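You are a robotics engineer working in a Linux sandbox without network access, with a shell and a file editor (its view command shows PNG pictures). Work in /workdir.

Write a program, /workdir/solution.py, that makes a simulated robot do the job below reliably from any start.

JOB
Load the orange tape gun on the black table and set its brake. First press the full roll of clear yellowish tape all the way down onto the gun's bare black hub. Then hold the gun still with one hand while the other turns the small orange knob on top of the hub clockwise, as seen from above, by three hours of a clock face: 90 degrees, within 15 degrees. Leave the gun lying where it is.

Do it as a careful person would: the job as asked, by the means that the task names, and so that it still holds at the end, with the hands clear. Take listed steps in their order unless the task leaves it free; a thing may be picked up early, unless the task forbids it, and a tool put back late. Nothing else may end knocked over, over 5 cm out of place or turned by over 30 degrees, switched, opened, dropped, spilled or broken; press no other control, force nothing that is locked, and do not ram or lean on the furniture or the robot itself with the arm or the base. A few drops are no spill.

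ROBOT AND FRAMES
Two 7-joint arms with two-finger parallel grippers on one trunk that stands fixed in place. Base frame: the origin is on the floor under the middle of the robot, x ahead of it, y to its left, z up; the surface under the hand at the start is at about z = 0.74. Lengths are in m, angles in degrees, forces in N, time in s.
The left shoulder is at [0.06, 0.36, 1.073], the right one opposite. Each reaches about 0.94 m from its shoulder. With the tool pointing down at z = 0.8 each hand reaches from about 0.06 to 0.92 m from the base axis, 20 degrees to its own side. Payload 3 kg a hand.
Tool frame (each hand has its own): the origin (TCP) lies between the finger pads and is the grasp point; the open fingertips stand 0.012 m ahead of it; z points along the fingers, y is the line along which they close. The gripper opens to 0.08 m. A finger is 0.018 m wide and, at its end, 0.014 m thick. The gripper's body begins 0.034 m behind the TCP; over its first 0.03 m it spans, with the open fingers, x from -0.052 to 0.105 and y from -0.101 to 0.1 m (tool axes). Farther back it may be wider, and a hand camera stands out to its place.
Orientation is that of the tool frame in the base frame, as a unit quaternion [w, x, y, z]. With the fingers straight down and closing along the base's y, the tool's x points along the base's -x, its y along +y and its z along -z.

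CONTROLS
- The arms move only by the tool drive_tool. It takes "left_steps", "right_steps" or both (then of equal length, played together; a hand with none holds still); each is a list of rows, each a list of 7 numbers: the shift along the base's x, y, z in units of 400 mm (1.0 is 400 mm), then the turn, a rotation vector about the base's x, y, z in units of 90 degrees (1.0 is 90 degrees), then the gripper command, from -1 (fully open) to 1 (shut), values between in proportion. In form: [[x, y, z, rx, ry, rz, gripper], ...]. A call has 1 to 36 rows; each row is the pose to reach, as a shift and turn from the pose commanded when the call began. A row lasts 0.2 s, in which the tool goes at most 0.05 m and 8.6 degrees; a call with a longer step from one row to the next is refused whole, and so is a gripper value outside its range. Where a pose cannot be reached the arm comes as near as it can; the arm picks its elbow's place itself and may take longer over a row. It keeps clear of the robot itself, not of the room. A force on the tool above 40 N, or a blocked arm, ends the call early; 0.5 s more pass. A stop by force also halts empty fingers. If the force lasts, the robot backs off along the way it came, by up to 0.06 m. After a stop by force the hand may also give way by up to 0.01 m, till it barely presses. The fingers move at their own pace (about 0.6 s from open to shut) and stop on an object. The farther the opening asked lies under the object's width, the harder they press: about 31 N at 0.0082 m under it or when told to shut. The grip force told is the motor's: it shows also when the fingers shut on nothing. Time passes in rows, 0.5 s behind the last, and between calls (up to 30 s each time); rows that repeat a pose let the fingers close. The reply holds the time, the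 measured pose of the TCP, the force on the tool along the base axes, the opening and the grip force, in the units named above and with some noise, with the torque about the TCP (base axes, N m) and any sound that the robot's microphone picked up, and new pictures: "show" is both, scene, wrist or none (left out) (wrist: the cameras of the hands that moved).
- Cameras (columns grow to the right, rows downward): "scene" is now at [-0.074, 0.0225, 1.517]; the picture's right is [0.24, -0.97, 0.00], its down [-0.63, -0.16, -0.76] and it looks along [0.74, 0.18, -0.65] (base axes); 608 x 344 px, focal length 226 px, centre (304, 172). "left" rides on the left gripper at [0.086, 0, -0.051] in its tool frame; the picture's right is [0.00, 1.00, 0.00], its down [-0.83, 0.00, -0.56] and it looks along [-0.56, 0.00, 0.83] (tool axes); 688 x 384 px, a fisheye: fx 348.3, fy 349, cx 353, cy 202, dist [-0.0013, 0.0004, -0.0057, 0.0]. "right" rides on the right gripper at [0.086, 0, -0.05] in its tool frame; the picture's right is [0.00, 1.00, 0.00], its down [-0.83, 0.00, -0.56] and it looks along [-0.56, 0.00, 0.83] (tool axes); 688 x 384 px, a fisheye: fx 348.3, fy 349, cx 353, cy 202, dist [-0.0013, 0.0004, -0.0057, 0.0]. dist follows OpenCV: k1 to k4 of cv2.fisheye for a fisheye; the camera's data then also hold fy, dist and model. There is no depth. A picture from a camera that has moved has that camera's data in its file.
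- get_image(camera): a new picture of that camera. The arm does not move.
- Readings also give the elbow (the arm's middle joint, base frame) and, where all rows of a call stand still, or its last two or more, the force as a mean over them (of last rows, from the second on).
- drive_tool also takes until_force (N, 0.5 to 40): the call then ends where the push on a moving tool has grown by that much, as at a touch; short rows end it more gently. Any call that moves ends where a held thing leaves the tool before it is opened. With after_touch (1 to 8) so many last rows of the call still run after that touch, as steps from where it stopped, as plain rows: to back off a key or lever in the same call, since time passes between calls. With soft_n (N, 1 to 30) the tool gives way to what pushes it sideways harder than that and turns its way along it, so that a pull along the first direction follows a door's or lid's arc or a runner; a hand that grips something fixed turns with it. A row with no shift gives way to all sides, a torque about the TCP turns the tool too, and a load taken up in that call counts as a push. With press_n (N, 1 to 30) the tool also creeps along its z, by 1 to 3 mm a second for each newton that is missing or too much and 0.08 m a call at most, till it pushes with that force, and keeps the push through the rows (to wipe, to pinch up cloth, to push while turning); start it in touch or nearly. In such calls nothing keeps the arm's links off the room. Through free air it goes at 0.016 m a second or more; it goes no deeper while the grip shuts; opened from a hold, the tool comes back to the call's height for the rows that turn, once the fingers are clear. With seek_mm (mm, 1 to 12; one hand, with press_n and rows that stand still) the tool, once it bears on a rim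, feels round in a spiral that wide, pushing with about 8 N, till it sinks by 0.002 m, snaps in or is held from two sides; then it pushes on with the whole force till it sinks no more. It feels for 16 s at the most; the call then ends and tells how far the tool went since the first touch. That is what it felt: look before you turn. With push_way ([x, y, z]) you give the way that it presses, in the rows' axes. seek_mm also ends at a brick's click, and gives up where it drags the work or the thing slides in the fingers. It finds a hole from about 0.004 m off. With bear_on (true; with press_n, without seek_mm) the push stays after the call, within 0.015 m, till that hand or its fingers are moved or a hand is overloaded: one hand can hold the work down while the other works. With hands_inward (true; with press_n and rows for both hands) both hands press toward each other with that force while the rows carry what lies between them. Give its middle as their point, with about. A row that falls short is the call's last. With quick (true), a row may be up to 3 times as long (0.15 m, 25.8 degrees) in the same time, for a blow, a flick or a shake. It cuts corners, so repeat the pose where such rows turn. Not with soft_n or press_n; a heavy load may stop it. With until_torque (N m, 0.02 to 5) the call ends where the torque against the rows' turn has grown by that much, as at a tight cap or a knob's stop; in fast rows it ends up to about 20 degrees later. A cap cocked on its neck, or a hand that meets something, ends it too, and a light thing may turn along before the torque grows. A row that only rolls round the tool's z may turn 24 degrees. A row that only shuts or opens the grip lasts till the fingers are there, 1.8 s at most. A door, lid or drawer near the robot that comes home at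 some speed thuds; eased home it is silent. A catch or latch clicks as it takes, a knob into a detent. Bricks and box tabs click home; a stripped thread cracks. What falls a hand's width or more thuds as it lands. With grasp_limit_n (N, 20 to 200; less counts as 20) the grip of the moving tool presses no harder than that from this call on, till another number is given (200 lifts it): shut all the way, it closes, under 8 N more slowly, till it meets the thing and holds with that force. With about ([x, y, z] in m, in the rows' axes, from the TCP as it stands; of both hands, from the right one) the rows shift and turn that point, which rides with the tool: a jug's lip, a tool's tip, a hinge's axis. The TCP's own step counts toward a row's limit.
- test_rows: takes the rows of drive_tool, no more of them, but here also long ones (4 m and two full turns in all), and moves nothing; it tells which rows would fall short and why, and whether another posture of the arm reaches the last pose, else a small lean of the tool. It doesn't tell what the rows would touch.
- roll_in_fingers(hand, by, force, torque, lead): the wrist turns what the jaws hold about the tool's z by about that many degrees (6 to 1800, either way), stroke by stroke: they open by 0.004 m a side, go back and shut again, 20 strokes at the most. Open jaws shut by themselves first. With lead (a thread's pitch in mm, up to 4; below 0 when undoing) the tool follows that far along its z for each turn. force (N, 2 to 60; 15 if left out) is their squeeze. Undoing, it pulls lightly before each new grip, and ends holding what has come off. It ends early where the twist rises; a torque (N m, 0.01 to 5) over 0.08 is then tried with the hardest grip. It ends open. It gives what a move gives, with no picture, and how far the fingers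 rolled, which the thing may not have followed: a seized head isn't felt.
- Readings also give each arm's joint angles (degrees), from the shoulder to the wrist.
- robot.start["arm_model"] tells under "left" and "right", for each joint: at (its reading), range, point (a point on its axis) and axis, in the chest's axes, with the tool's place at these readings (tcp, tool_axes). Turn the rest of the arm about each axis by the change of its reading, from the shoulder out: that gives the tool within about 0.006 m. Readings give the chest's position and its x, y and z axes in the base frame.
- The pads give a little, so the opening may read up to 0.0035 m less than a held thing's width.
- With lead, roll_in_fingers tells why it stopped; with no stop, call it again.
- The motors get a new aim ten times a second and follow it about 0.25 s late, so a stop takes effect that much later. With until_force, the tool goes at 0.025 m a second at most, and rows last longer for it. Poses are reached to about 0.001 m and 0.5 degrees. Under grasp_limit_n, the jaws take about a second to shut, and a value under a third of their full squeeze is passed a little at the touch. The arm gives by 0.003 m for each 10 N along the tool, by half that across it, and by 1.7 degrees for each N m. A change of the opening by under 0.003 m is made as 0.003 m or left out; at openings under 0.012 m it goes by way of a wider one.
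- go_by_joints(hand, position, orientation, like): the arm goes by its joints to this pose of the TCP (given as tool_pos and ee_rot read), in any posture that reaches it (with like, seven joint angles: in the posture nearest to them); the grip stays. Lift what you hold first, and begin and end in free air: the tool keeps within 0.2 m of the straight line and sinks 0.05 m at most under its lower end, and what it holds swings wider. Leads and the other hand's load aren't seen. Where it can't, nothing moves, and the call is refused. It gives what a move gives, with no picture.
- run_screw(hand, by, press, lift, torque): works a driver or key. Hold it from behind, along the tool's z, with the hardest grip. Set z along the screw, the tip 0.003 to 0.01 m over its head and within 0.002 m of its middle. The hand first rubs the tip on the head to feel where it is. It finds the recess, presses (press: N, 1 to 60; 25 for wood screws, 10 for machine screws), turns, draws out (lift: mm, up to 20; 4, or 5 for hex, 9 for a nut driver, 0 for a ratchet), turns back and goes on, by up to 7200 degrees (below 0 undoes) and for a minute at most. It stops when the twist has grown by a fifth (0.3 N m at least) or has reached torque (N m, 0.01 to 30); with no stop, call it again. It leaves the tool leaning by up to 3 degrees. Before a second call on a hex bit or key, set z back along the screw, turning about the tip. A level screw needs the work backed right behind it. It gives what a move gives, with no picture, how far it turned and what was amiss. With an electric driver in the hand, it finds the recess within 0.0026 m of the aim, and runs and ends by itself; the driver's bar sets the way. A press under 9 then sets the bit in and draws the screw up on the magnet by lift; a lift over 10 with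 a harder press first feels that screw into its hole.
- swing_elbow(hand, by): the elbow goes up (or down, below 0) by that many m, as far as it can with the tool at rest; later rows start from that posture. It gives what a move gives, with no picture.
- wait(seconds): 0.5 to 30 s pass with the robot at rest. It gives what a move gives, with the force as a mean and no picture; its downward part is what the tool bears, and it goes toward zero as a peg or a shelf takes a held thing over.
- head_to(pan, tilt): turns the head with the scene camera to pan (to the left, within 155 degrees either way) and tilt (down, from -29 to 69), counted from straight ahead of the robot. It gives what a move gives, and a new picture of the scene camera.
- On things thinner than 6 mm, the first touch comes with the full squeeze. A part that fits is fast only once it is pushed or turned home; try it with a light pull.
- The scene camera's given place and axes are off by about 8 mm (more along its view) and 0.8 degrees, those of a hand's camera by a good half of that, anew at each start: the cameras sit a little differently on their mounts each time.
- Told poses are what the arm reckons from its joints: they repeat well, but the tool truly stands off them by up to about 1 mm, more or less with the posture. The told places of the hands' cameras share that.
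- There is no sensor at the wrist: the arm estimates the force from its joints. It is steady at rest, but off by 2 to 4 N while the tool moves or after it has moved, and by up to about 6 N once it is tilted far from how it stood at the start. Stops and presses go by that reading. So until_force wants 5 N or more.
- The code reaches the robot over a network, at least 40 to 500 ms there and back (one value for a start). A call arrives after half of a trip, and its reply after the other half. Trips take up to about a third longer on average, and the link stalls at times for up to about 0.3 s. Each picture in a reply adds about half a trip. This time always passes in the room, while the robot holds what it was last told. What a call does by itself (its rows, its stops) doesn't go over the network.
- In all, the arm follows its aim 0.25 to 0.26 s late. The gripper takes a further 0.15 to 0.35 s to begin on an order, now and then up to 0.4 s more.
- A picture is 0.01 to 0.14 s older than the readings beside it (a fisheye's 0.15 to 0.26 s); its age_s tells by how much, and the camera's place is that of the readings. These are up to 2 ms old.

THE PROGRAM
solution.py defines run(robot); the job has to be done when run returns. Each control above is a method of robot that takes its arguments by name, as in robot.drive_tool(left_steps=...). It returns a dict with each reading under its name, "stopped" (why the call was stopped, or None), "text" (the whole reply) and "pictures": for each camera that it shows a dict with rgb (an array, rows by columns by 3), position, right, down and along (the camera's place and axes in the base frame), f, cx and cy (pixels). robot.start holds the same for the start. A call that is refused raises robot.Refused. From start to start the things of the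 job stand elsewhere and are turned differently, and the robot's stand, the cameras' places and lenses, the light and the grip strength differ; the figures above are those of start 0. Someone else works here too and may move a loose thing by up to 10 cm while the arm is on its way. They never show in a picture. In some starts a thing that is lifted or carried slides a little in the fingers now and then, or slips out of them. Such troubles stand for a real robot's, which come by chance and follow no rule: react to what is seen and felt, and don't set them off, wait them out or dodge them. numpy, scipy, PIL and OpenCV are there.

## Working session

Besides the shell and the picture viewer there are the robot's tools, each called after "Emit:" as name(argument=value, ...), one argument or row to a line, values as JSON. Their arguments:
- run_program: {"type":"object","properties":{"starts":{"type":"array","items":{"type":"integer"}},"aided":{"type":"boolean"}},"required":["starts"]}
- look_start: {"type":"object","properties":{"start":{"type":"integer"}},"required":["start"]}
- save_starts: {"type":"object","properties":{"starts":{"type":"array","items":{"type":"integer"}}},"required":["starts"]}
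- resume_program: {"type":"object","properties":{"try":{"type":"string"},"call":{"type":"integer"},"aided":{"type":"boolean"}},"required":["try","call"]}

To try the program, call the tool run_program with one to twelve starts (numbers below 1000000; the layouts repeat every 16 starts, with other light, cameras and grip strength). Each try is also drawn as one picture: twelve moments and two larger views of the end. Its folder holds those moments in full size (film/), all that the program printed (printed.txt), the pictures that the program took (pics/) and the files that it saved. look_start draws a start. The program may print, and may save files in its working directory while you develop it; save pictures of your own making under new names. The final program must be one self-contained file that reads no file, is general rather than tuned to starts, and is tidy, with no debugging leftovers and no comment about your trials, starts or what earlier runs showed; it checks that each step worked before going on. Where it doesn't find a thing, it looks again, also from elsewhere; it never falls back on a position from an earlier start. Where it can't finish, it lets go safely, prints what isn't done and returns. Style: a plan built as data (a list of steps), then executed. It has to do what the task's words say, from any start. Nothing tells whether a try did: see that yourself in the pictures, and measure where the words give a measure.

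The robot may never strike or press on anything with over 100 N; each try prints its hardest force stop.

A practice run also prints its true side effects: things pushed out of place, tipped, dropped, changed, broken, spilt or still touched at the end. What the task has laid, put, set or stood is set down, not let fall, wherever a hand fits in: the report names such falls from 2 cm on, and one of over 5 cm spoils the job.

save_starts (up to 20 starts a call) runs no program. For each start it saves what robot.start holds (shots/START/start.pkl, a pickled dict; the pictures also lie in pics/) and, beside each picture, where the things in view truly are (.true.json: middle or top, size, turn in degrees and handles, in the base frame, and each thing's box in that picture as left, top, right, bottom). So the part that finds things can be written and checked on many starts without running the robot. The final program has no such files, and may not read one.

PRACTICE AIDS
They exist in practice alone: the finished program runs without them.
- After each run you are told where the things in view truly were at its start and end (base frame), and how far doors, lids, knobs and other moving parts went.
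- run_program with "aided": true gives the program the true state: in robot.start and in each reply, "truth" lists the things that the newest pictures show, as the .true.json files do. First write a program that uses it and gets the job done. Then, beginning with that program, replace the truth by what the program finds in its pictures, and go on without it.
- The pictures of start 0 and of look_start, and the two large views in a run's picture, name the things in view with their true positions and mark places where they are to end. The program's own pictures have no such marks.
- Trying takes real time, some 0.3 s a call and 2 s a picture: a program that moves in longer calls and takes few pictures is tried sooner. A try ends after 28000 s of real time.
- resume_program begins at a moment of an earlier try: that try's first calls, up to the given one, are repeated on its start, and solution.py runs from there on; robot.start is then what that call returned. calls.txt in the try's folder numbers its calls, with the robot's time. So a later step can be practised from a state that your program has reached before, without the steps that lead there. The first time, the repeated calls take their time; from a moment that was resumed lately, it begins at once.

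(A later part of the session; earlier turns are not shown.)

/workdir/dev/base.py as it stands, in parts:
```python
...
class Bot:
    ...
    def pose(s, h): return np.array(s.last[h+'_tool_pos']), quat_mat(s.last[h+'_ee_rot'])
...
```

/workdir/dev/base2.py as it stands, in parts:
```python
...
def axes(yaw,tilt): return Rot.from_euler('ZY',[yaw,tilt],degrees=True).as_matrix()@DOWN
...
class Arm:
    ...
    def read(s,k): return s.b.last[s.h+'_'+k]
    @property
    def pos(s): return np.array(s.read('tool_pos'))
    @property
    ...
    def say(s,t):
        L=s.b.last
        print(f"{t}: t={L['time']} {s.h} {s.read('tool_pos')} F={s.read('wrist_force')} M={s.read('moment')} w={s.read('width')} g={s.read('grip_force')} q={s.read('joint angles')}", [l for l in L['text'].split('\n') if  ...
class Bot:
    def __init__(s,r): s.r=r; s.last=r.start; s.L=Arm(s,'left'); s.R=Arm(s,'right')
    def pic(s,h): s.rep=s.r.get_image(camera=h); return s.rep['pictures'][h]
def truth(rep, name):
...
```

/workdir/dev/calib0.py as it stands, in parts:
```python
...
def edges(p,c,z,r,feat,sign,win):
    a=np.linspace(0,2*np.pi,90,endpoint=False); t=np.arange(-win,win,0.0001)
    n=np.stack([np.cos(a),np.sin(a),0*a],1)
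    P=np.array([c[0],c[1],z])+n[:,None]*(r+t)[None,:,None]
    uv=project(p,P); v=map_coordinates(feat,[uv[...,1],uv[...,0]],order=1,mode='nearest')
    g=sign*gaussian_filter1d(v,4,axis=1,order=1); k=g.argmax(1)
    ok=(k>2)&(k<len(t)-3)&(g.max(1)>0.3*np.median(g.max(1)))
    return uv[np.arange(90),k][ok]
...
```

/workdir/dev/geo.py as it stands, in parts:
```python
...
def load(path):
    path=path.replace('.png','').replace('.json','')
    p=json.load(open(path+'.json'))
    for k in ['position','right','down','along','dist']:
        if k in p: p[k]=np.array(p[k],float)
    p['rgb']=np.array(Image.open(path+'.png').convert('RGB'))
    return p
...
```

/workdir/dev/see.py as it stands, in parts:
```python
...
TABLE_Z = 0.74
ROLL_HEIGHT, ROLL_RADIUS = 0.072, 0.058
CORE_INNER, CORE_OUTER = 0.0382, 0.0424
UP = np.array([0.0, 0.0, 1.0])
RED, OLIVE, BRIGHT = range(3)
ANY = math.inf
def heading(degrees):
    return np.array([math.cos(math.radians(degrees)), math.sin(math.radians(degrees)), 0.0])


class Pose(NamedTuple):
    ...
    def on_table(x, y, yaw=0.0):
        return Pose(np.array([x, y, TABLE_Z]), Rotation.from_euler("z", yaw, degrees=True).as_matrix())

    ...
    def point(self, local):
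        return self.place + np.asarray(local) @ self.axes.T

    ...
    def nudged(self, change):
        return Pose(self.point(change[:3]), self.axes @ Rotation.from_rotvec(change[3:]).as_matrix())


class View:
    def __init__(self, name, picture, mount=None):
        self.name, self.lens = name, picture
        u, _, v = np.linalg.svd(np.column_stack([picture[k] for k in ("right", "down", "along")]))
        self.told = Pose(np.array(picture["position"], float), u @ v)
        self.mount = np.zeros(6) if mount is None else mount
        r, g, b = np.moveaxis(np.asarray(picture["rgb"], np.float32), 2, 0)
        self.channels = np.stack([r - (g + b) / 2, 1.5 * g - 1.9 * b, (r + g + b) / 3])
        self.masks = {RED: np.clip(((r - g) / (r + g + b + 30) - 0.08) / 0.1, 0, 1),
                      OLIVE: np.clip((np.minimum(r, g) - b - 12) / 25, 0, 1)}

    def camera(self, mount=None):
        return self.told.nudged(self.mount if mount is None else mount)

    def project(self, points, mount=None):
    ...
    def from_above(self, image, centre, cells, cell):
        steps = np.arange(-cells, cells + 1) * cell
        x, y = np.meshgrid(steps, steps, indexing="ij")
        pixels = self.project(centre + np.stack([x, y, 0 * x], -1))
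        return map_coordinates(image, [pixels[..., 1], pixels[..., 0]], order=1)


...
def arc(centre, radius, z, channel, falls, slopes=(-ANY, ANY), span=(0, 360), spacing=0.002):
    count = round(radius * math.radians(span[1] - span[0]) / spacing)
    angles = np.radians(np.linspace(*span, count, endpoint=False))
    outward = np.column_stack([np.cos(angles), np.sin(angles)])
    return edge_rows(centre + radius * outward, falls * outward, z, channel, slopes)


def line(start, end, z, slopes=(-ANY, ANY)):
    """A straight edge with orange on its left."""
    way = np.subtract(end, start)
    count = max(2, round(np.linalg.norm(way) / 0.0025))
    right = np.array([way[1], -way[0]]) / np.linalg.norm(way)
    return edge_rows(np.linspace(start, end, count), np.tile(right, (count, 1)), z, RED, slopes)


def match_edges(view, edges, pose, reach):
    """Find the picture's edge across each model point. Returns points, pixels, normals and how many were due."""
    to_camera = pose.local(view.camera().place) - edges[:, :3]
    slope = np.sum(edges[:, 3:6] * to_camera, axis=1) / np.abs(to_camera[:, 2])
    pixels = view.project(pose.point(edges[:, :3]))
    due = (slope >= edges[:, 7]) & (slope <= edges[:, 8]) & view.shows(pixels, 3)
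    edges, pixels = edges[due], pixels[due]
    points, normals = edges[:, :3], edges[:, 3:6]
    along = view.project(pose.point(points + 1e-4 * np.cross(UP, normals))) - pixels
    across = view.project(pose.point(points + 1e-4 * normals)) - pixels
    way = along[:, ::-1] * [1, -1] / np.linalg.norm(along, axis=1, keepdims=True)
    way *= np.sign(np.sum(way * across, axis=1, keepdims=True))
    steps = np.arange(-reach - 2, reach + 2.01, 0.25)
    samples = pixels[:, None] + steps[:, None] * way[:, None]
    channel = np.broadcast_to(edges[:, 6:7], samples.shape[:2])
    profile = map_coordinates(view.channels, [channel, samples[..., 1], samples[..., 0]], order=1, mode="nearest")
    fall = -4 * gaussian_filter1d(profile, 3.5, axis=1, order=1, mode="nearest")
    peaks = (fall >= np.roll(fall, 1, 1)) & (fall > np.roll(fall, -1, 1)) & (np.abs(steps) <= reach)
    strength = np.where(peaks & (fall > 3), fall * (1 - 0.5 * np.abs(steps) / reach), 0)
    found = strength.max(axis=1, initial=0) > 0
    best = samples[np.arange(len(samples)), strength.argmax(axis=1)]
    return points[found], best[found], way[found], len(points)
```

View /workdir/dev/a.png

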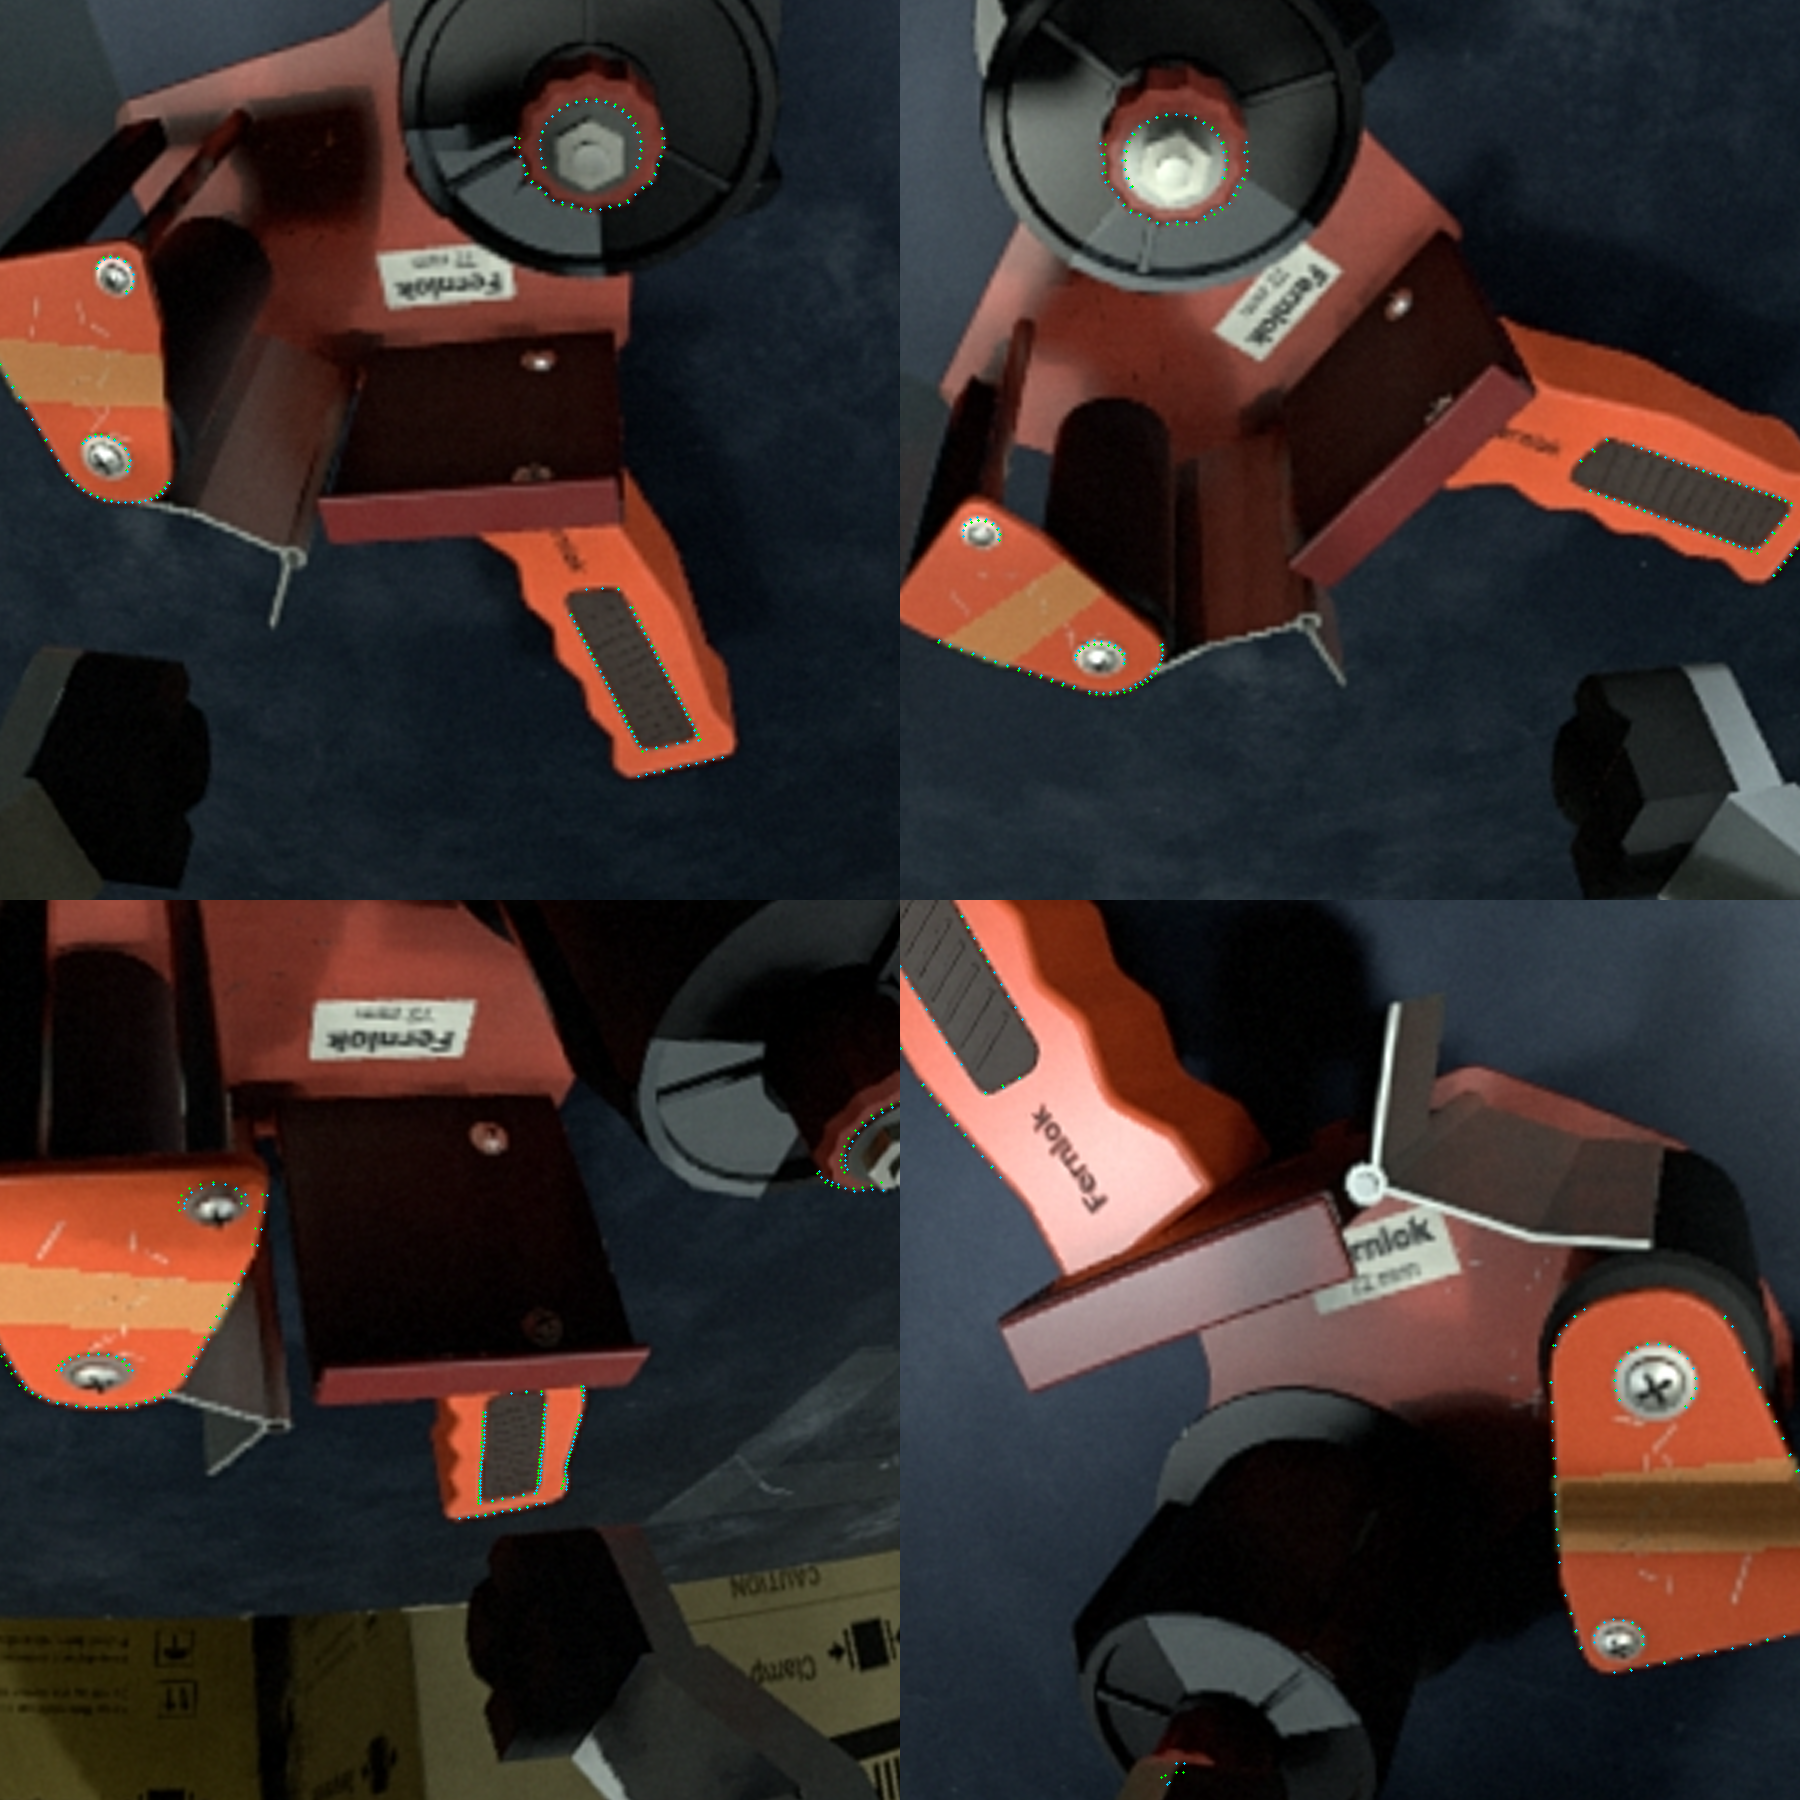

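```bash
cd /workdir; cat >> dev/see.py <<'E'


FAR_SIDE, MOSTLY_FAR_SIDE = (-ANY, 0.03), (-ANY, 0.3)
PLATE_TOP, HANDLE_TOP, INSERT_TOP, HUB_TOP, KNOB_TOP = 0.0848, 0.0557, 0.0565, 0.072, 0.0895
GUN_EDGES = np.vstack([
    line((0.0164, -0.0830), (0.0194, -0.1130), PLATE_TOP, MOSTLY_FAR_SIDE),
    line((0.0341, -0.1185), (0.0661, -0.1104), PLATE_TOP, MOSTLY_FAR_SIDE),
    line((0.0660, -0.0843), (0.0380, -0.0792), PLATE_TOP, MOSTLY_FAR_SIDE),
    line((0.0320, -0.0787), (0.0220, -0.0789), PLATE_TOP, MOSTLY_FAR_SIDE),
    arc((0.0628, -0.0972), 0.0141, PLATE_TOP, RED, 1, MOSTLY_FAR_SIDE, (-60, 60)),
    arc((0.0641, -0.0982), 0.0054, 0.0853, RED, -1, MOSTLY_FAR_SIDE),
    arc((0.0231, -0.0851), 0.0038, 0.0853, RED, -1, MOSTLY_FAR_SIDE),
    line((0.1340, 0.0115), (0.1880, 0.0324), INSERT_TOP),
    line((0.1915, 0.0297), (0.1949, 0.0208), INSERT_TOP),
    line((0.1930, 0.0156), (0.1368, -0.0038), INSERT_TOP),
    line((0.1274, -0.0001), (0.1273, 0.0079), INSERT_TOP),
    line((0.2105, 0.0161), (0.2013, 0.0410), HANDLE_TOP, FAR_SIDE),
    line((0.1901, 0.0418), (0.1421, 0.0251), HANDLE_TOP, FAR_SIDE),
    line((0.1338, 0.0224), (0.1121, 0.0108), HANDLE_TOP, FAR_SIDE),
    arc((0, 0), 0.0078, 0.0904, RED, -1, MOSTLY_FAR_SIDE, spacing=0.0015),
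    arc((0, 0), 0.0111, KNOB_TOP, RED, 1, FAR_SIDE),
])
ROLL_EDGES = np.vstack([
    arc((0, 0), CORE_INNER, ROLL_HEIGHT, BRIGHT, -1, spacing=0.004),
    arc((0, 0), CORE_OUTER, ROLL_HEIGHT, OLIVE, -1, spacing=0.004),
    arc((0, 0), ROLL_RADIUS, ROLL_HEIGHT, OLIVE, 1, FAR_SIDE, spacing=0.004),
    arc((0, 0), ROLL_RADIUS, 0.0, OLIVE, 1, (0.03, ANY), spacing=0.004),
    *(arc((0, 0), ROLL_RADIUS, z, OLIVE, 1, (-0.04, 0.04), spacing=0.003) for z in np.arange(0.006, 0.07, 0.006)),
])


def ring(radius, count):
    return [radius * heading(a)[:2] for a in np.linspace(0, 360, count, endpoint=False)]


# Patches of (height, weight, points): a weight over 0 where the thing has its colour, under 0 where it has not.
GUN_PATCHES = [
    (PLATE_TOP, 0.25, [(0.025, -0.095), (0.026, -0.110), (0.033, -0.088), (0.033, -0.102), (0.057, -0.089), (0.057, -0.107), (0.072, -0.097)]),
    (PLATE_TOP, -0.1, [(0.06, -0.135), (0.08, -0.125), (0.09, -0.105), (0.04, -0.14)]),
    (HANDLE_TOP, 0.5, [*np.linspace((0.135, 0.017), (0.198, 0.040), 6), *np.linspace((0.135, -0.009), (0.203, 0.015), 6), (0.115, -0.008), (0.202, 0.028)]),
    (HANDLE_TOP, -0.15, np.linspace((0.135, 0.004), (0.187, 0.023), 5)),
    (HANDLE_TOP, -0.3, [*np.linspace((0.135, 0.045), (0.19, 0.064), 4), *np.linspace((0.15, -0.03), (0.21, -0.01), 4), (0.222, 0.035), (0.225, 0.02)]),
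    (KNOB_TOP, 0.25, ring(0.009, 8)),
    (HUB_TOP, -0.2, ring(0.026, 10)),
]
ROLL_PATCHES = [
    (ROLL_HEIGHT, 1.0, ring(0.050, 24)),
    (ROLL_HEIGHT, -1.0, ring(0.030, 12) + ring(0.012, 4)),
    (ROLL_HEIGHT, -0.5, ring(0.070, 16)),
]


class Thing(NamedTuple):
    name: str
    colour: int
    patches: list
    edges: np.ndarray
    yaws: range


GUN = Thing("tape gun", RED, GUN_PATCHES, GUN_EDGES, range(-180, 180, 3))
ROLL = Thing("tape roll", OLIVE, ROLL_PATCHES, ROLL_EDGES, range(1))


def search(view, thing, around, span, cell=0.004, lift=0.0):
    """Slide the thing's patches over the table as the view shows it. Returns the best score and its pose."""
    cells = round(span / cell)
    border = round(max(np.linalg.norm(points, axis=1).max() for _, _, points in thing.patches) / cell) + 1
    size = 2 * cells + 1
    layers = {z: view.from_above(view.masks[thing.colour], np.array([*around[:2], TABLE_Z + lift + z]), cells + border, cell)
              for z in {z for z, _, _ in thing.patches}}
    best = (-ANY, None)
    for yaw in thing.yaws:
        turn = Pose.on_table(0, 0, yaw).axes[:2, :2]
        score = np.zeros((size, size), np.float32)
        for z, weight, points in thing.patches:
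            for i, j in np.round(np.asarray(points) @ turn.T / cell).astype(int) + border:
                score += weight / len(points) * layers[z][i:i + size, j:j + size]
        score = cv2.blur(score, (2, 2)) if False else cv2.GaussianBlur(score, (3, 3), 0)
        at = np.unravel_index(score.argmax(), score.shape)
        if score[at] > best[0]:
            best = (float(score[at]), Pose.on_table(*(np.asarray(around[:2]) + (np.array(at) - cells) * cell), yaw))
    return best


LYING = np.array([0.02, 0.02, 0, 0, 0, 0.1])
STANDING = np.array([0.02, 0.02, 0, 0, 0, 0])
MOUNT_SLACK = np.array([0.004, 0.004, 0.004, 0.008, 0.008, 0.008])


def fit(views, edges, pose, slack, calibrate=False, reaches=(8, 4, 2.5, 2)):
    """Refine a pose, and the cameras' mounts if asked, on the edges in the views.

    Returns the pose, the mounts by camera and, for each view, the share of its edge points that agree."""
    mounts = {view.name: view.mount for view in views}
    names = sorted(mounts) if calibrate else []

    def unpack(x):
        return pose.nudged(x[:6] * slack), {**mounts, **{n: x[6 * i + 6:6 * i + 12] * MOUNT_SLACK for i, n in enumerate(names)}}

    def misses(x):
        trial, mount = unpack(x)
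        return [np.sum((view.project(trial.point(points), mount[view.name]) - pixels) * ways, axis=1)
                for view, (points, pixels, ways, _) in zip(views, matches)]

    x = np.concatenate([np.zeros(6), *(mounts[n] / MOUNT_SLACK for n in names)])
    for reach in reaches:
        trial, mount = unpack(x)
        matches = [match_edges(view, edges, trial, reach, mount[view.name]) for view in views]
        scale = reach / 3
        x = least_squares(lambda x: np.concatenate([scale * np.arcsinh(np.concatenate(misses(x)) / scale), x]), x, method="lm").x
    shares = [np.sum(np.abs(miss) < 1.3) / max(due, 60) for miss, (_, _, _, due) in zip(misses(x), matches)]
    return (*unpack(x), shares)
E
python3 - <<'E'
import re
s=open('/workdir/dev/see.py').read()
s=s.replace("def match_edges(view, edges, pose, reach):","def match_edges(view, edges, pose, reach, mount=None):").replace("view.camera().place","view.camera(mount).place")
s=s.replace("view.project(pose.point(edges[:, :3]))","view.project(pose.point(edges[:, :3]), mount)").replace("np.cross(UP, normals))) - pixels","np.cross(UP, normals)), mount) - pixels").replace("1e-4 * normals)) - pixels","1e-4 * normals), mount) - pixels")
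s=s.replace("cv2.blur(score, (2, 2)) if False else ","")
open('/workdir/dev/see.py','w').write(s)
E
cat > dev/t_start.py <<'E'
import sys,json,time,glob,os; sys.path.insert(0,'dev')
from see import *
from geo import load
for s in sorted(int(x) for x in os.listdir('shots')):
    T={}
    for c in ['left','right','scene']:
        for t in json.load(open(f'shots/{s}/pics/000_{c}.true.json'))['things']: T[t['name']]=t
    hub=np.array(T['orange gun brake knob']['centre'][:2]); roll=np.array(T['clear tape roll']['centre'][:2]); out=f'{s:3d} '
    for thing,tr,sl in [(GUN,hub,LYING),(ROLL,roll,STANDING)]:
        for c in ['left','right','scene']:
            v=View(c,load(f'shots/{s}/pics/000_{c}')); t0=time.time()
            sc,p=search(v,thing,(0.65,0.0),0.5,0.005); dt=time.time()-t0
            q,m,sh=fit([v],thing.edges,p,sl,True,reaches=(4,2.5,2))
            out+=f'{c[0]} {sc:4.2f} {np.linalg.norm(p.place[:2]-tr)*1000:3.0f} '+(f'{p.yaw:3.0f} ' if thing is GUN else '')+f'q{sh[0]:.2f}| '
    print(out)
E
time python3 dev/t_start.py
```

```text
  0 l 0.67   8   0 q1.00| r 0.72   7   3 q1.00| s 0.62  13   0 q0.77| l 0.48  12 q0.93| r 0.60  10 q0.95| s 0.44  15 q0.95| 
  1 l 0.68   8  -3 q0.99| r 0.79   7   0 q1.00| s 0.61  13   0 q0.81| l 0.81   3 q0.94| r 0.92   7 q0.96| s 0.84  12 q0.92| 
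  2 l 0.64   8   0 q1.00| r 0.70   7   3 q0.98| s 0.65  13   0 q0.90| l 0.57  14 q0.99| r 0.84   2 q1.00| s 0.47   9 q1.00| 
  3 l 0.74  11  -3 q0.99| r 0.71   7   0 q0.99| s 0.64  26  -3 q0.82| l 0.80   5 q1.00| r 0.22 613 q0.19| s 0.76  25 q1.00| 
  4 l 0.66  11  -3 q0.98| r 0.72   7   3 q1.00| s 0.60  11   0 q0.78| l 0.51   4 q0.83| r 0.33   4 q0.81| s 0.32   8 q0.74| 
  5 l 0.75   4  -3 q1.00| r 0.63  27   3 q0.63| s 0.67  19   0 q0.85| l 0.45  12 q0.98| r 0.75   5 q0.99| s 0.51  22 q0.96| 
  6 l 0.73  11  -3 q0.99| r 0.66   4   0 q0.97| s 0.62   7   0 q0.71| l 0.47   8 q0.99| r 0.28   2 q0.96| s 0.65   8 q0.99| 
  7 l 0.69   7   0 q0.96| r 0.72  24   3 q0.57| s 0.67  39  -3 q0.77| l 0.47   6 q1.00| r 0.78  10 q1.00| s 0.52  27 q1.00| 
  8 l 0.71  10   0 q0.99| r 0.72  12   3 q0.62| s 0.64  13  -3 q0.90| l 0.51   4 q0.99| r 0.70   4 q0.95| s 0.79  12 q0.96| 
  9 l 0.67   7   0 q1.00| r 0.68  17   0 q0.97| s 0.63   9  -3 q0.90| l 0.26   1 q1.00| r 0.23  12 q0.94| s 0.29  10 q0.94| 
 10 l 0.76   4  -3 q1.00| r 0.69  10   0 q0.99| s 0.65  23   0 q0.78| l 0.59   0 q0.99| r 0.88   0 q0.99| s 0.53  14 q1.00| 
 11 l 0.70  11  -3 q0.47| r 0.74   7   3 q1.00| s 0.63   8   0 q0.81| l 0.40   5 q0.96| r 0.70   5 q1.00| s 0.64   8 q1.00| 
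 12 l 0.70  14  -3 q1.00| r 0.73   4   0 q0.99| s 0.65   4   0 q0.79| l 0.53   8 q0.95| r 0.71   2 q0.96| s 0.66   2 q0.92| 
 13 l 0.72  15  -3 q0.97| r 0.63  18   3 q0.87| s 0.63  34   0 q0.78| l 0.30  11 q1.00| r 0.78   1 q1.00| s 0.71  17 q1.00| 
 14 l 0.71   8   0 q0.99| r 0.74  10   0 q1.00| s 0.68  23  -3 q0.79| l 0.62  19 q0.92| r 0.65  13 q1.00| s 0.45  24 q0.98| 
 15 l 0.66  13  -3 q1.00| r 0.76   8   0 q0.96| s 0.65  14   0 q0.70| l 0.66  10 q1.00| r 0.71   5 q0.97| s 0.61  12 q0.90| 
real	0m10.511s
user	0m10.572s
sys	0m0.096s
```

```bash
cd /workdir; cp solution.py dev/exp009.py; cat > solution.py <<'E'
"""Load the tape gun with the roll of tape, then set its brake by a quarter turn of the knob.

Things are found by colour and then placed exactly by fitting their edges to the hand cameras' pictures.
Lengths are in m, angles in degrees, forces in N. A thing's own frame has its origin under it, z up; the gun's
stands on the hub's axis, with x toward the handle.
"""
import math
from typing import Callable, NamedTuple

import cv2
import numpy as np
from scipy.ndimage import gaussian_filter, gaussian_filter1d, map_coordinates
from scipy.optimize import least_squares
from scipy.spatial.transform import Rotation

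# The table and the things on it; heights count from the table.
TABLE_Z = 0.74
TABLE_MIDDLE, TABLE_SPAN = (0.65, 0.05), 0.55
ROLL_HEIGHT, ROLL_RADIUS, CORE_INNER, CORE_OUTER = 0.072, 0.058, 0.0382, 0.0424
WALL_RADIUS, WALL_WIDTH = 0.048, 0.0205
SEAT, HUB_TOP, KNOB_TOP, NUT_TOP = 0.006, 0.072, 0.0895, 0.096
PLATE_TOP, HANDLE_TOP, INSERT_TOP = 0.0848, 0.0557, 0.0565
KNOB_WIDTH, PLATE_LENGTH = 0.0217, 0.0583
GUN_MIDDLE = (0.07, -0.03, 0.08)
GUN_DISCS = [(0, 0, 0.04), (0.045, -0.1, 0.04), (0, -0.125, 0.025), (0.095, -0.075, 0.025), (0.088, -0.02, 0.04),
             (0.14, 0.005, 0.025), (0.19, 0.025, 0.028)]

# The robot.
SIDES = {"left": 1, "right": -1}
SHOULDER = (0.06, 0.36)
PARK = (0.42, 0.50, 1.18)
REACH = 0.79
FINGERTIP, FULLY_OPEN = 0.012, 0.08
CAMERA_PLACE, CAMERA_AXIS = np.array([0.086, 0, -0.051]), np.array([-0.56, 0, 0.83])
CLEAR_Z = TABLE_Z + 0.17

# How the job is done.
GRIP_DEPTH = 0.024
HOLD_PLACE, HOLD_YAW, HOLD_TILT = (0.0485, -0.097, 0), 95, -55
KNOB_YAW, KNOB_TURN = -35, 90

UP = np.array([0.0, 0.0, 1.0])
ANY = math.inf


class Setback(Exception):
    """A step did not work out."""


# ---------------------------------------------------------------- geometry

def heading(degrees):
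    return np.array([math.cos(math.radians(degrees)), math.sin(math.radians(degrees)), 0.0])


def wrap(degrees, period=360):
    return (degrees + period / 2) % period - period / 2


def at_height(point, z):
    return np.array([point[0], point[1], z])


def apart(a, b):
    """The distance between two points as seen from above."""
    return math.hypot(a[0] - b[0], a[1] - b[1])


def tool_axes(yaw, tilt):
    """The fingers point down, the camera looks toward yaw; a tilt under 0 lifts the fingers that way."""
    return Rotation.from_euler("ZY", [yaw, tilt], degrees=True).as_matrix() @ np.diag([-1.0, 1.0, -1.0])


class Pose(NamedTuple):
    place: np.ndarray
    axes: np.ndarray

    @staticmethod
    def on_table(point, yaw=0.0, lift=0.0):
        return Pose(at_height(point, TABLE_Z + lift), Rotation.from_euler("z", yaw, degrees=True).as_matrix())

    @property
    def yaw(self):
        return math.degrees(math.atan2(self.axes[1, 0], self.axes[0, 0]))

    @property
    def lean(self):
        return math.degrees(math.acos(min(1.0, self.axes[2, 2])))

    def point(self, local):
        return self.place + np.asarray(local) @ self.axes.T

    def local(self, points):
        return (np.asarray(points) - self.place) @ self.axes

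    def nudged(self, change):
        return Pose(self.point(change[:3]), self.axes @ Rotation.from_rotvec(change[3:]).as_matrix())

    def carrying(self, inner):
        return Pose(self.point(inner.place), self.axes @ inner.axes)

    def seen_from(self, frame):
        return Pose(frame.local(self.place), frame.axes.T @ self.axes)


# ---------------------------------------------------------------- what the things look like

RED, OLIVE, BRIGHT = range(3)
ALWAYS, FAR_SIDE, MOSTLY_FAR_SIDE, NEAR_SIDE, GRAZING = (-ANY, ANY), (-ANY, 0.03), (-ANY, 0.3), (0.03, ANY), (-0.04, 0.04)


def edge_rows(xy, normals, z, channel, slopes):
    """Rows of: point, normal toward the side with less of the channel, channel, view slopes at which it shows."""
    count = len(xy)
    return np.column_stack([xy, np.full(count, z), normals, np.zeros(count), np.tile([channel, *slopes], (count, 1))])


def arc(centre, radius, z, channel, falls, slopes=ALWAYS, span=(0, 360), spacing=0.002):
    """A round edge at which the channel falls outward (1) or inward (-1)."""
    count = round(radius * math.radians(span[1] - span[0]) / spacing)
    outward = np.array([heading(angle)[:2] for angle in np.linspace(*span, count, endpoint=False)])
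    return edge_rows(centre + radius * outward, falls * outward, z, channel, slopes)


def line(start, end, z, slopes=ALWAYS):
    """A straight edge with orange on its left."""
    way = np.subtract(end, start)
    count = max(2, round(np.linalg.norm(way) / 0.0025))
    right = np.array([way[1], -way[0]]) / np.linalg.norm(way)
    return edge_rows(np.linspace(start, end, count), np.tile(right, (count, 1)), z, RED, slopes)


def ring(radius, count):
    return [radius * heading(angle)[:2] for angle in np.linspace(0, 360, count, endpoint=False)]


class Thing(NamedTuple):
    name: str
    colour: int
    patches: list  # (height, weight, points): over 0 where the thing has its colour, under 0 where it has not
    edges: np.ndarray
    yaws: range


GUN = Thing("tape gun", RED, [
    (PLATE_TOP, 0.25, [(0.025, -0.095), (0.026, -0.110), (0.033, -0.088), (0.033, -0.102), (0.057, -0.089),
                       (0.057, -0.107), (0.072, -0.097)]),
    (PLATE_TOP, -0.1, [(0.06, -0.135), (0.08, -0.125), (0.09, -0.105), (0.04, -0.14)]),
    (HANDLE_TOP, 0.5, [*np.linspace((0.135, 0.017), (0.198, 0.040), 6), (0.115, -0.008),
                       *np.linspace((0.135, -0.009), (0.203, 0.015), 6), (0.202, 0.028)]),
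    (HANDLE_TOP, -0.15, np.linspace((0.135, 0.004), (0.187, 0.023), 5)),
    (HANDLE_TOP, -0.3, [*np.linspace((0.135, 0.045), (0.19, 0.064), 4), (0.222, 0.035),
                        *np.linspace((0.15, -0.03), (0.21, -0.01), 4), (0.225, 0.02)]),
    (KNOB_TOP, 0.25, ring(0.009, 8)),
    (HUB_TOP, -0.2, ring(0.026, 10)),
], np.vstack([
    # the cheek plate over the roller, and its two screws
    line((0.0164, -0.0830), (0.0194, -0.1130), PLATE_TOP, MOSTLY_FAR_SIDE),
    line((0.0341, -0.1185), (0.0661, -0.1104), PLATE_TOP, MOSTLY_FAR_SIDE),
    line((0.0660, -0.0843), (0.0380, -0.0792), PLATE_TOP, MOSTLY_FAR_SIDE),
    line((0.0320, -0.0787), (0.0220, -0.0789), PLATE_TOP, MOSTLY_FAR_SIDE),
    arc((0.0628, -0.0972), 0.0141, PLATE_TOP, RED, 1, MOSTLY_FAR_SIDE, (-60, 60)),
    arc((0.0641, -0.0982), 0.0054, 0.0853, RED, -1, MOSTLY_FAR_SIDE),
    arc((0.0231, -0.0851), 0.0038, 0.0853, RED, -1, MOSTLY_FAR_SIDE),
    # the handle and its grey insert
    line((0.2105, 0.0161), (0.2013, 0.0410), HANDLE_TOP, FAR_SIDE),
    line((0.1901, 0.0418), (0.1421, 0.0251), HANDLE_TOP, FAR_SIDE),
    line((0.1338, 0.0224), (0.1121, 0.0108), HANDLE_TOP, FAR_SIDE),
    line((0.1340, 0.0115), (0.1880, 0.0324), INSERT_TOP),
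    line((0.1915, 0.0297), (0.1949, 0.0208), INSERT_TOP),
    line((0.1930, 0.0156), (0.1368, -0.0038), INSERT_TOP),
    line((0.1274, -0.0001), (0.1273, 0.0079), INSERT_TOP),
    # the knob and its washer
    arc((0, 0), 0.0111, KNOB_TOP, RED, 1, FAR_SIDE),
    arc((0, 0), 0.0078, 0.0904, RED, -1, MOSTLY_FAR_SIDE, spacing=0.0015),
]), range(-180, 180, 3))

ROLL = Thing("tape roll", OLIVE, [
    (ROLL_HEIGHT, 1.0, ring(0.050, 24)),
    (ROLL_HEIGHT, -1.0, ring(0.030, 12) + ring(0.012, 4)),
    (ROLL_HEIGHT, -0.5, ring(0.070, 16)),
], np.vstack([
    arc((0, 0), CORE_INNER, ROLL_HEIGHT, BRIGHT, -1, spacing=0.004),
    arc((0, 0), CORE_OUTER, ROLL_HEIGHT, OLIVE, -1, spacing=0.004),
    arc((0, 0), ROLL_RADIUS, ROLL_HEIGHT, OLIVE, 1, FAR_SIDE, spacing=0.004),
    arc((0, 0), ROLL_RADIUS, 0.0, OLIVE, 1, NEAR_SIDE, spacing=0.004),
    *(arc((0, 0), ROLL_RADIUS, z, OLIVE, 1, GRAZING, spacing=0.003) for z in np.arange(0.006, ROLL_HEIGHT, 0.006)),
]), range(1))


# ---------------------------------------------------------------- seeing

# How far a fit may take a pose (x, y, z, then turns about them in radians) and a camera from its told place.
ON_TABLE = np.array([0.02, 0.02, 0.0005, 0.001, 0.001, 0.1])
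LOOSE = np.array([0.02, 0.02, 0.01, 0.05, 0.05, 0.1])
MOUNT_SLACK = np.array([0.004, 0.004, 0.004, 0.008, 0.008, 0.008])
GOOD_SHARE = 0.6


class View:
    """A picture and its camera. The mount is the camera's offset from its told place, in its own axes."""

    def __init__(self, name, picture, mount):
        self.name, self.lens, self.mount = name, picture, mount
        u, _, v = np.linalg.svd(np.column_stack([picture[key] for key in ("right", "down", "along")]))
        self.told = Pose(np.array(picture["position"], float), u @ v)
        r, g, b = np.moveaxis(np.asarray(picture["rgb"], np.float32), 2, 0)
        self.channels = np.stack([r - (g + b) / 2, 1.5 * g - 1.9 * b, (r + g + b) / 3])
        self.masks = {RED: np.clip(((r - g) / (r + g + b + 30) - 0.08) / 0.1, 0, 1),
                      OLIVE: np.clip((np.minimum(r, g) - b - 12) / 25, 0, 1)}

    @property
    def camera(self):
        return self.told.nudged(self.mount)

    def project(self, points):
        x, y, z = np.moveaxis(self.camera.local(points), -1, 0)
        lens = self.lens
        if lens.get("model") == "fisheye":
            off_axis = np.maximum(np.hypot(x, y), 1e-9)
            angle = np.minimum(np.arctan2(off_axis, z), 1.4)
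            scale = angle * np.polyval([*lens["dist"][::-1], 1], angle ** 2) / off_axis
        else:
            scale = 1 / np.maximum(z, 1e-6)
        return np.stack([lens["cx"] + lens["f"] * x * scale, lens["cy"] + lens.get("fy", lens["f"]) * y * scale], -1)

    def shows(self, pixels):
        rows, columns = self.channels.shape[1:]
        return np.all((pixels >= 3) & (pixels < (columns - 3, rows - 3)), axis=-1)

    def from_above(self, image, centre, cells, cell):
        """The image laid on the level plane through the centre, indexed by x and y."""
        steps = np.arange(-cells, cells + 1) * cell
        x, y = np.meshgrid(steps, steps, indexing="ij")
        pixels = self.project(centre + np.stack([x, y, 0 * x], -1))
        return map_coordinates(image, [pixels[..., 1], pixels[..., 0]], order=1)


class Sighting(NamedTuple):
    pose: Pose
    share: float  # of the edge points due in the picture, the share that is there


def search(view, thing, around, span, lift=0.0):
    """Slide the thing's colour patches over the table as the view shows it; returns the best pose."""
    cell = max(0.002, span / 110)
    cells = round(span / cell)
    border = round(max(np.linalg.norm(points, axis=1).max() for _, _, points in thing.patches) / cell) + 1
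    size = 2 * cells + 1
    layers = {z: view.from_above(view.masks[thing.colour], at_height(around, TABLE_Z + lift + z), cells + border, cell)
              for z in {patch[0] for patch in thing.patches}}
    best, pose = -ANY, None
    for yaw in thing.yaws:
        turn = Pose.on_table(around, yaw).axes[:2, :2]
        score = np.zeros((size, size), np.float32)
        for z, weight, points in thing.patches:
            for i, j in np.round(np.asarray(points) @ turn.T / cell).astype(int) + border:
                score += weight / len(points) * layers[z][i:i + size, j:j + size]
        score = cv2.GaussianBlur(score, (3, 3), 0)
        peak = np.unravel_index(score.argmax(), score.shape)
        if score[peak] > best:
            best, pose = score[peak], Pose.on_table(np.asarray(around[:2]) + (np.array(peak) - cells) * cell, yaw, lift)
    return pose


class Matches(NamedTuple):
    points: np.ndarray
    pixels: np.ndarray
    ways: np.ndarray
    due: int
    reach: float

    def misses(self, view, pose):
        return np.sum((view.project(pose.point(self.points)) - self.pixels) * self.ways, axis=1)


def match_edges(view, edges, pose, distance):
    """Look across each edge point, as far as the distance to either side, for the picture's edge."""
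    camera = view.camera.place
    reach = max(2.0, distance * view.lens["f"] / np.linalg.norm(pose.point(edges[:, :3].mean(axis=0)) - camera))
    to_camera = pose.local(camera) - edges[:, :3]
    slope = np.sum(edges[:, 3:6] * to_camera, axis=1) / np.maximum(np.abs(to_camera[:, 2]), 1e-6)
    pixels = view.project(pose.point(edges[:, :3]))
    due = (slope >= edges[:, 7]) & (slope <= edges[:, 8]) & view.shows(pixels)
    points, normals, channels, pixels = edges[due, :3], edges[due, 3:6], edges[due, 6:7], pixels[due]
    along = view.project(pose.point(points + 1e-4 * np.cross(UP, normals))) - pixels
    across = view.project(pose.point(points + 1e-4 * normals)) - pixels
    ways = along[:, ::-1] * (1, -1) / np.maximum(np.linalg.norm(along, axis=1, keepdims=True), 1e-9)
    ways *= np.sign(np.sum(ways * across, axis=1, keepdims=True))
    steps = np.arange(-round(4 * reach) - 8, round(4 * reach) + 9) / 4
    samples = pixels[:, None] + steps[:, None] * ways[:, None]
    where = [np.broadcast_to(channels, samples.shape[:2]), samples[..., 1], samples[..., 0]]
    profile = map_coordinates(view.channels, where, order=1, mode="nearest")
    fall = -4 * gaussian_filter1d(profile, 3.5, axis=1, order=1, mode="nearest")
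    peaks = (fall > 3) & (fall >= np.roll(fall, 1, 1)) & (fall > np.roll(fall, -1, 1)) & (np.abs(steps) <= reach)
    strength = peaks * fall * (1 - 0.5 * np.abs(steps) / reach)
    found = peaks.any(axis=1)
    best = samples[np.arange(len(samples)), strength.argmax(axis=1)]
    return Matches(points[found], best[found], ways[found], len(points), reach)


def fit(views, thing, pose, slack, distances=(0.008, 0.005, 0.0025, 0.001), seeds=None):
    """Refine a pose on the edges in the views; the share is that of the worst view.

    With seeds (for each view, the pose as it alone shows it) the views' mounts are refined too."""
    names = sorted({view.name for view in views}) if seeds else []

    def apply(x):
        for view in views if seeds else []:
            view.mount = x[6:].reshape(-1, 6)[names.index(view.name)] * MOUNT_SLACK
        return pose.nudged(x[:6] * slack)

    def residuals(x):
        trial = apply(x)
        return np.concatenate([x, *(m.reach / 3 * np.arcsinh(3 / m.reach * m.misses(view, trial))
                                    for view, m in zip(views, matches))])

    x = np.zeros(6 + 6 * len(names))
    guesses = seeds or [pose] * len(views)
    for distance in distances:
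        matches = [match_edges(view, thing.edges, guess, distance) for view, guess in zip(views, guesses)]
        x = least_squares(residuals, x, method="lm").x
        guesses = [apply(x)] * len(views)
    shares = [np.sum(np.abs(m.misses(view, guesses[0])) < 0.65 * m.reach) / max(m.due, 60) for view, m in zip(views, matches)]
    return Sighting(guesses[0], min(shares))


def locate(view, thing, around=TABLE_MIDDLE, span=TABLE_SPAN, lift=0.0, slack=ON_TABLE):
    """Find a thing that rests level, at the given lift over the table."""
    rough = search(view, thing, around, span, lift)
    return fit([view], thing, fit([view], thing, rough, LOOSE).pose if slack is LOOSE else rough, slack)


def nut_phase(view, gun):
    """How the hexagon on the knob is turned, as a complex number: six times its angle, and how plainly it shows."""
    cells, cell = 80, 0.0001
    top = gaussian_filter(view.from_above(view.channels[BRIGHT], gun.point(NUT_TOP * UP), cells, cell), 1.5)
    slope = np.gradient(top, axis=0) + 1j * np.gradient(top, axis=1)
    radius = cell * np.hypot(*np.mgrid[-cells:cells + 1, -cells:cells + 1])
    weight = np.abs(slope) * ((radius > 0.0042) & (radius < 0.0068))
    return np.sum(weight * np.exp(6j * np.angle(slope))) / max(weight.sum(), 1e-9)


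# ---------------------------------------------------------------- moving

class Arm:
    """One arm. Its orientation is kept as a yaw, counted on without wrapping, and a tilt (see tool_axes)."""

    def __init__(self, job, name):
        self.job, self.name, self.side = job, name, SIDES[name]
        self.shoulder = np.array([SHOULDER[0], self.side * SHOULDER[1], 0.0])
        self.opening = FULLY_OPEN
        self.yaw = self.tilt = 0.0
        self.note_angles()

    def read(self, key):
        return self.job.reply[f"{self.name}_{key}"]

    @property
    def pose(self):
        w, x, y, z = self.read("ee_rot")
        return Pose(np.array(self.read("tool_pos"), float), Rotation.from_quat([x, y, z, w]).as_matrix())

    @property
    def place(self):
        return self.pose.place

    def note_angles(self):
        _, closing, pointing = self.pose.axes.T
        self.yaw += wrap(math.degrees(math.atan2(-closing[0], closing[1])) - self.yaw)
        self.tilt = math.degrees(math.atan2(-pointing @ heading(self.yaw), -pointing[2]))

    def bearing(self, point):
        return math.degrees(math.atan2(point[1] - self.shoulder[1], point[0] - self.shoulder[0]))

    def holds(self, width, tolerance=0.004):
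        return self.opening < width - 0.008 and abs(self.read("width") - width) < tolerance

    def drive(self, rows, **options):
        command = 1 - 2 * self.opening / FULLY_OPEN
        steps = [[*map(float, row), command] for row in rows]
        self.job.reply = self.job.robot.drive_tool(**{f"{self.name}_steps": steps}, **options)
        self.note_angles()
        return bool(self.job.reply["stopped"])

    def grip(self, opening):
        self.opening = opening
        self.drive([np.zeros(6)] * 3)

    def attempt(self, place=None, yaw=None, tilt=None, opening=None, stride=0.04, turn=7.5, **options):
        """Go straight to a pose; what is left out stays. Returns whether the way was cut short by a stop."""
        place = self.place if place is None else np.array(place, float)
        angles = np.array([self.yaw if yaw is None else yaw, self.tilt if tilt is None else tilt])
        self.opening = self.opening if opening is None else opening
        for _ in range(4):
            start, first = self.pose, np.array([self.yaw, self.tilt])
            count = math.ceil(max(np.linalg.norm(place - start.place) / stride, np.linalg.norm(angles - first) / turn, 1))
            leg = min(count, 34, int(150 / turn))
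            askew = Rotation.from_matrix(start.axes @ tool_axes(*first).T).as_rotvec()
            rows = []
            for part in np.arange(1, leg + 1) / count:
                axes = Rotation.from_rotvec(askew * (1 - part)).as_matrix() @ tool_axes(*first + (angles - first) * part)
                rows.append([*(place - start.place) * part / 0.4,
                             *Rotation.from_matrix(axes @ start.axes.T).as_rotvec(degrees=True) / 90])
            if self.drive(rows + [rows[-1]] * 2 * (leg == count), **options):
                return True
            if leg == count:
                break
        return False

    def move(self, place=None, yaw=None, tilt=None, **options):
        """Go to a pose through free air."""
        place = self.place if place is None else place
        if self.attempt(place, yaw, tilt, **options):
            raise Setback(f"the {self.name} hand was stopped: {self.job.reply['stopped']}")
        if np.linalg.norm(self.place - place) > 0.02:
            raise Setback(f"the {self.name} hand did not reach its place")

    def settle(self, place, yaw=None, tilt=None, **options):
        """Go to a pose, and make up for what the arm fell short."""
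        self.move(place, yaw, tilt, **options)
        if np.linalg.norm(self.place - place) > 0.0005:
            self.move(place, yaw, tilt)

    def rise(self, z=CLEAR_Z):
        if self.place[2] < z - 0.005:
            self.attempt(at_height(self.place, z), stride=0.025)

    def park(self):
        """Wait at the side, with the camera on the middle of the table."""
        place = np.multiply(PARK, (1, self.side, 1))
        if np.linalg.norm(self.place - place) > 0.02:
            self.rise()
            self.move(place, math.degrees(math.atan2(TABLE_MIDDLE[1] - place[1], TABLE_MIDDLE[0] - place[0])), -15)

    def look(self, target, yaw, distance):
        """Aim the camera at a point from that distance, or from as near as the arm gets, and take a picture."""
        place = target - tool_axes(yaw, 0) @ (CAMERA_PLACE + distance * CAMERA_AXIS)
        place = place - max(0.0, apart(place, self.shoulder) - (REACH - 0.05)) * heading(self.bearing(place))
        self.rise()
        self.move(place, yaw, 0, opening=FULLY_OPEN)
        return self.job.view(self.name)


class WallGrip(NamedTuple):
    """A grip on the roll's wall, one finger in the core."""
    place: np.ndarray
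    yaw: float
    cost: float


def wall_grip(arm, centre, gun):
    """The best grip on a roll standing at the centre: on its near side, within reach and clear of the gun."""
    grips = []
    for swing in range(-80, 81, 10):
        outward = arm.bearing(centre) + swing
        place = centre - WALL_RADIUS * heading(outward)
        finger = gun.local(centre - 0.085 * heading(outward))
        room = min(apart(finger, disc) - disc[2] - 0.015 for disc in GUN_DISCS)
        if apart(centre, gun.place) > ROLL_RADIUS:
            along, aside, _ = Pose.on_table(place, outward).local(gun.place)
            room = min(room, max(abs(along) - 0.115, abs(aside + arm.side * -0.027) - 0.09))
        stretch = apart(place, arm.shoulder)
        cost = stretch + abs(swing) / 2000 + 5 * max(0.0, 0.012 - room) + 20 * max(0.0, stretch - REACH)
        grips.append(WallGrip(place, outward - arm.side * 90, cost))
    return min(grips, key=lambda grip: grip.cost)


# ---------------------------------------------------------------- the job

class Job:
    """The robot, and what is known so far."""

    def __init__(self, robot):
        self.robot, self.reply = robot, robot.start
        self.left, self.right = Arm(self, "left"), Arm(self, "right")
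        self.mounts = {name: np.zeros(6) for name in ("left", "right", "scene")}
        self.gun = self.roll = None
        self.carrier = None
        self.held = None  # the roll's pose in the carrier's tool frame
        self.pressed_z = None  # where the left tool stands with its fingertips on the seated roll
        self.nut = None  # the nut's phase before the knob is turned
        self.turned = 0.0

    def other(self, arm):
        return self.right if arm is self.left else self.left

    def view(self, name):
        self.reply = self.robot.get_image(camera=name)
        return View(name, self.reply["pictures"][name], self.mounts[name])

    def lookouts(self):
        """Views of the table: from where the cameras are, then from elsewhere."""
        if self.reply is self.robot.start:
            yield [View(name, picture, self.mounts[name]) for name, picture in self.reply["pictures"].items()]
        yield [self.view(name) for name in self.mounts]
        for arm in (self.right, self.left):
            if arm is self.carrier and self.held:
                continue
            for x, y in ((0.5, 0.15), (0.75, 0.15), (0.65, -0.1)):
                if y > 0 or not self.held:
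                    if not self.held:
                        self.other(arm).park()
                    target = np.array([x, arm.side * y, TABLE_Z])
                    yield [arm.look(target, arm.bearing(target), 0.5)]
            arm.park()
        for pan in (-25, 25):
            self.reply = self.robot.head_to(pan=pan, tilt=45)
            yield [self.view("scene")]

    def spot(self, thing):
        """Roughly where the thing is, looking from one place after another."""
        for views in self.lookouts():
            sightings = [locate(view, thing, slack=LOOSE) for view in views]
            best = max(sightings, key=lambda sighting: sighting.share)
            print(f"spot {thing.name}", [(v.name, s.pose.place.round(3), round(s.share, 2)) for v, s in zip(views, sightings)])  # DEV
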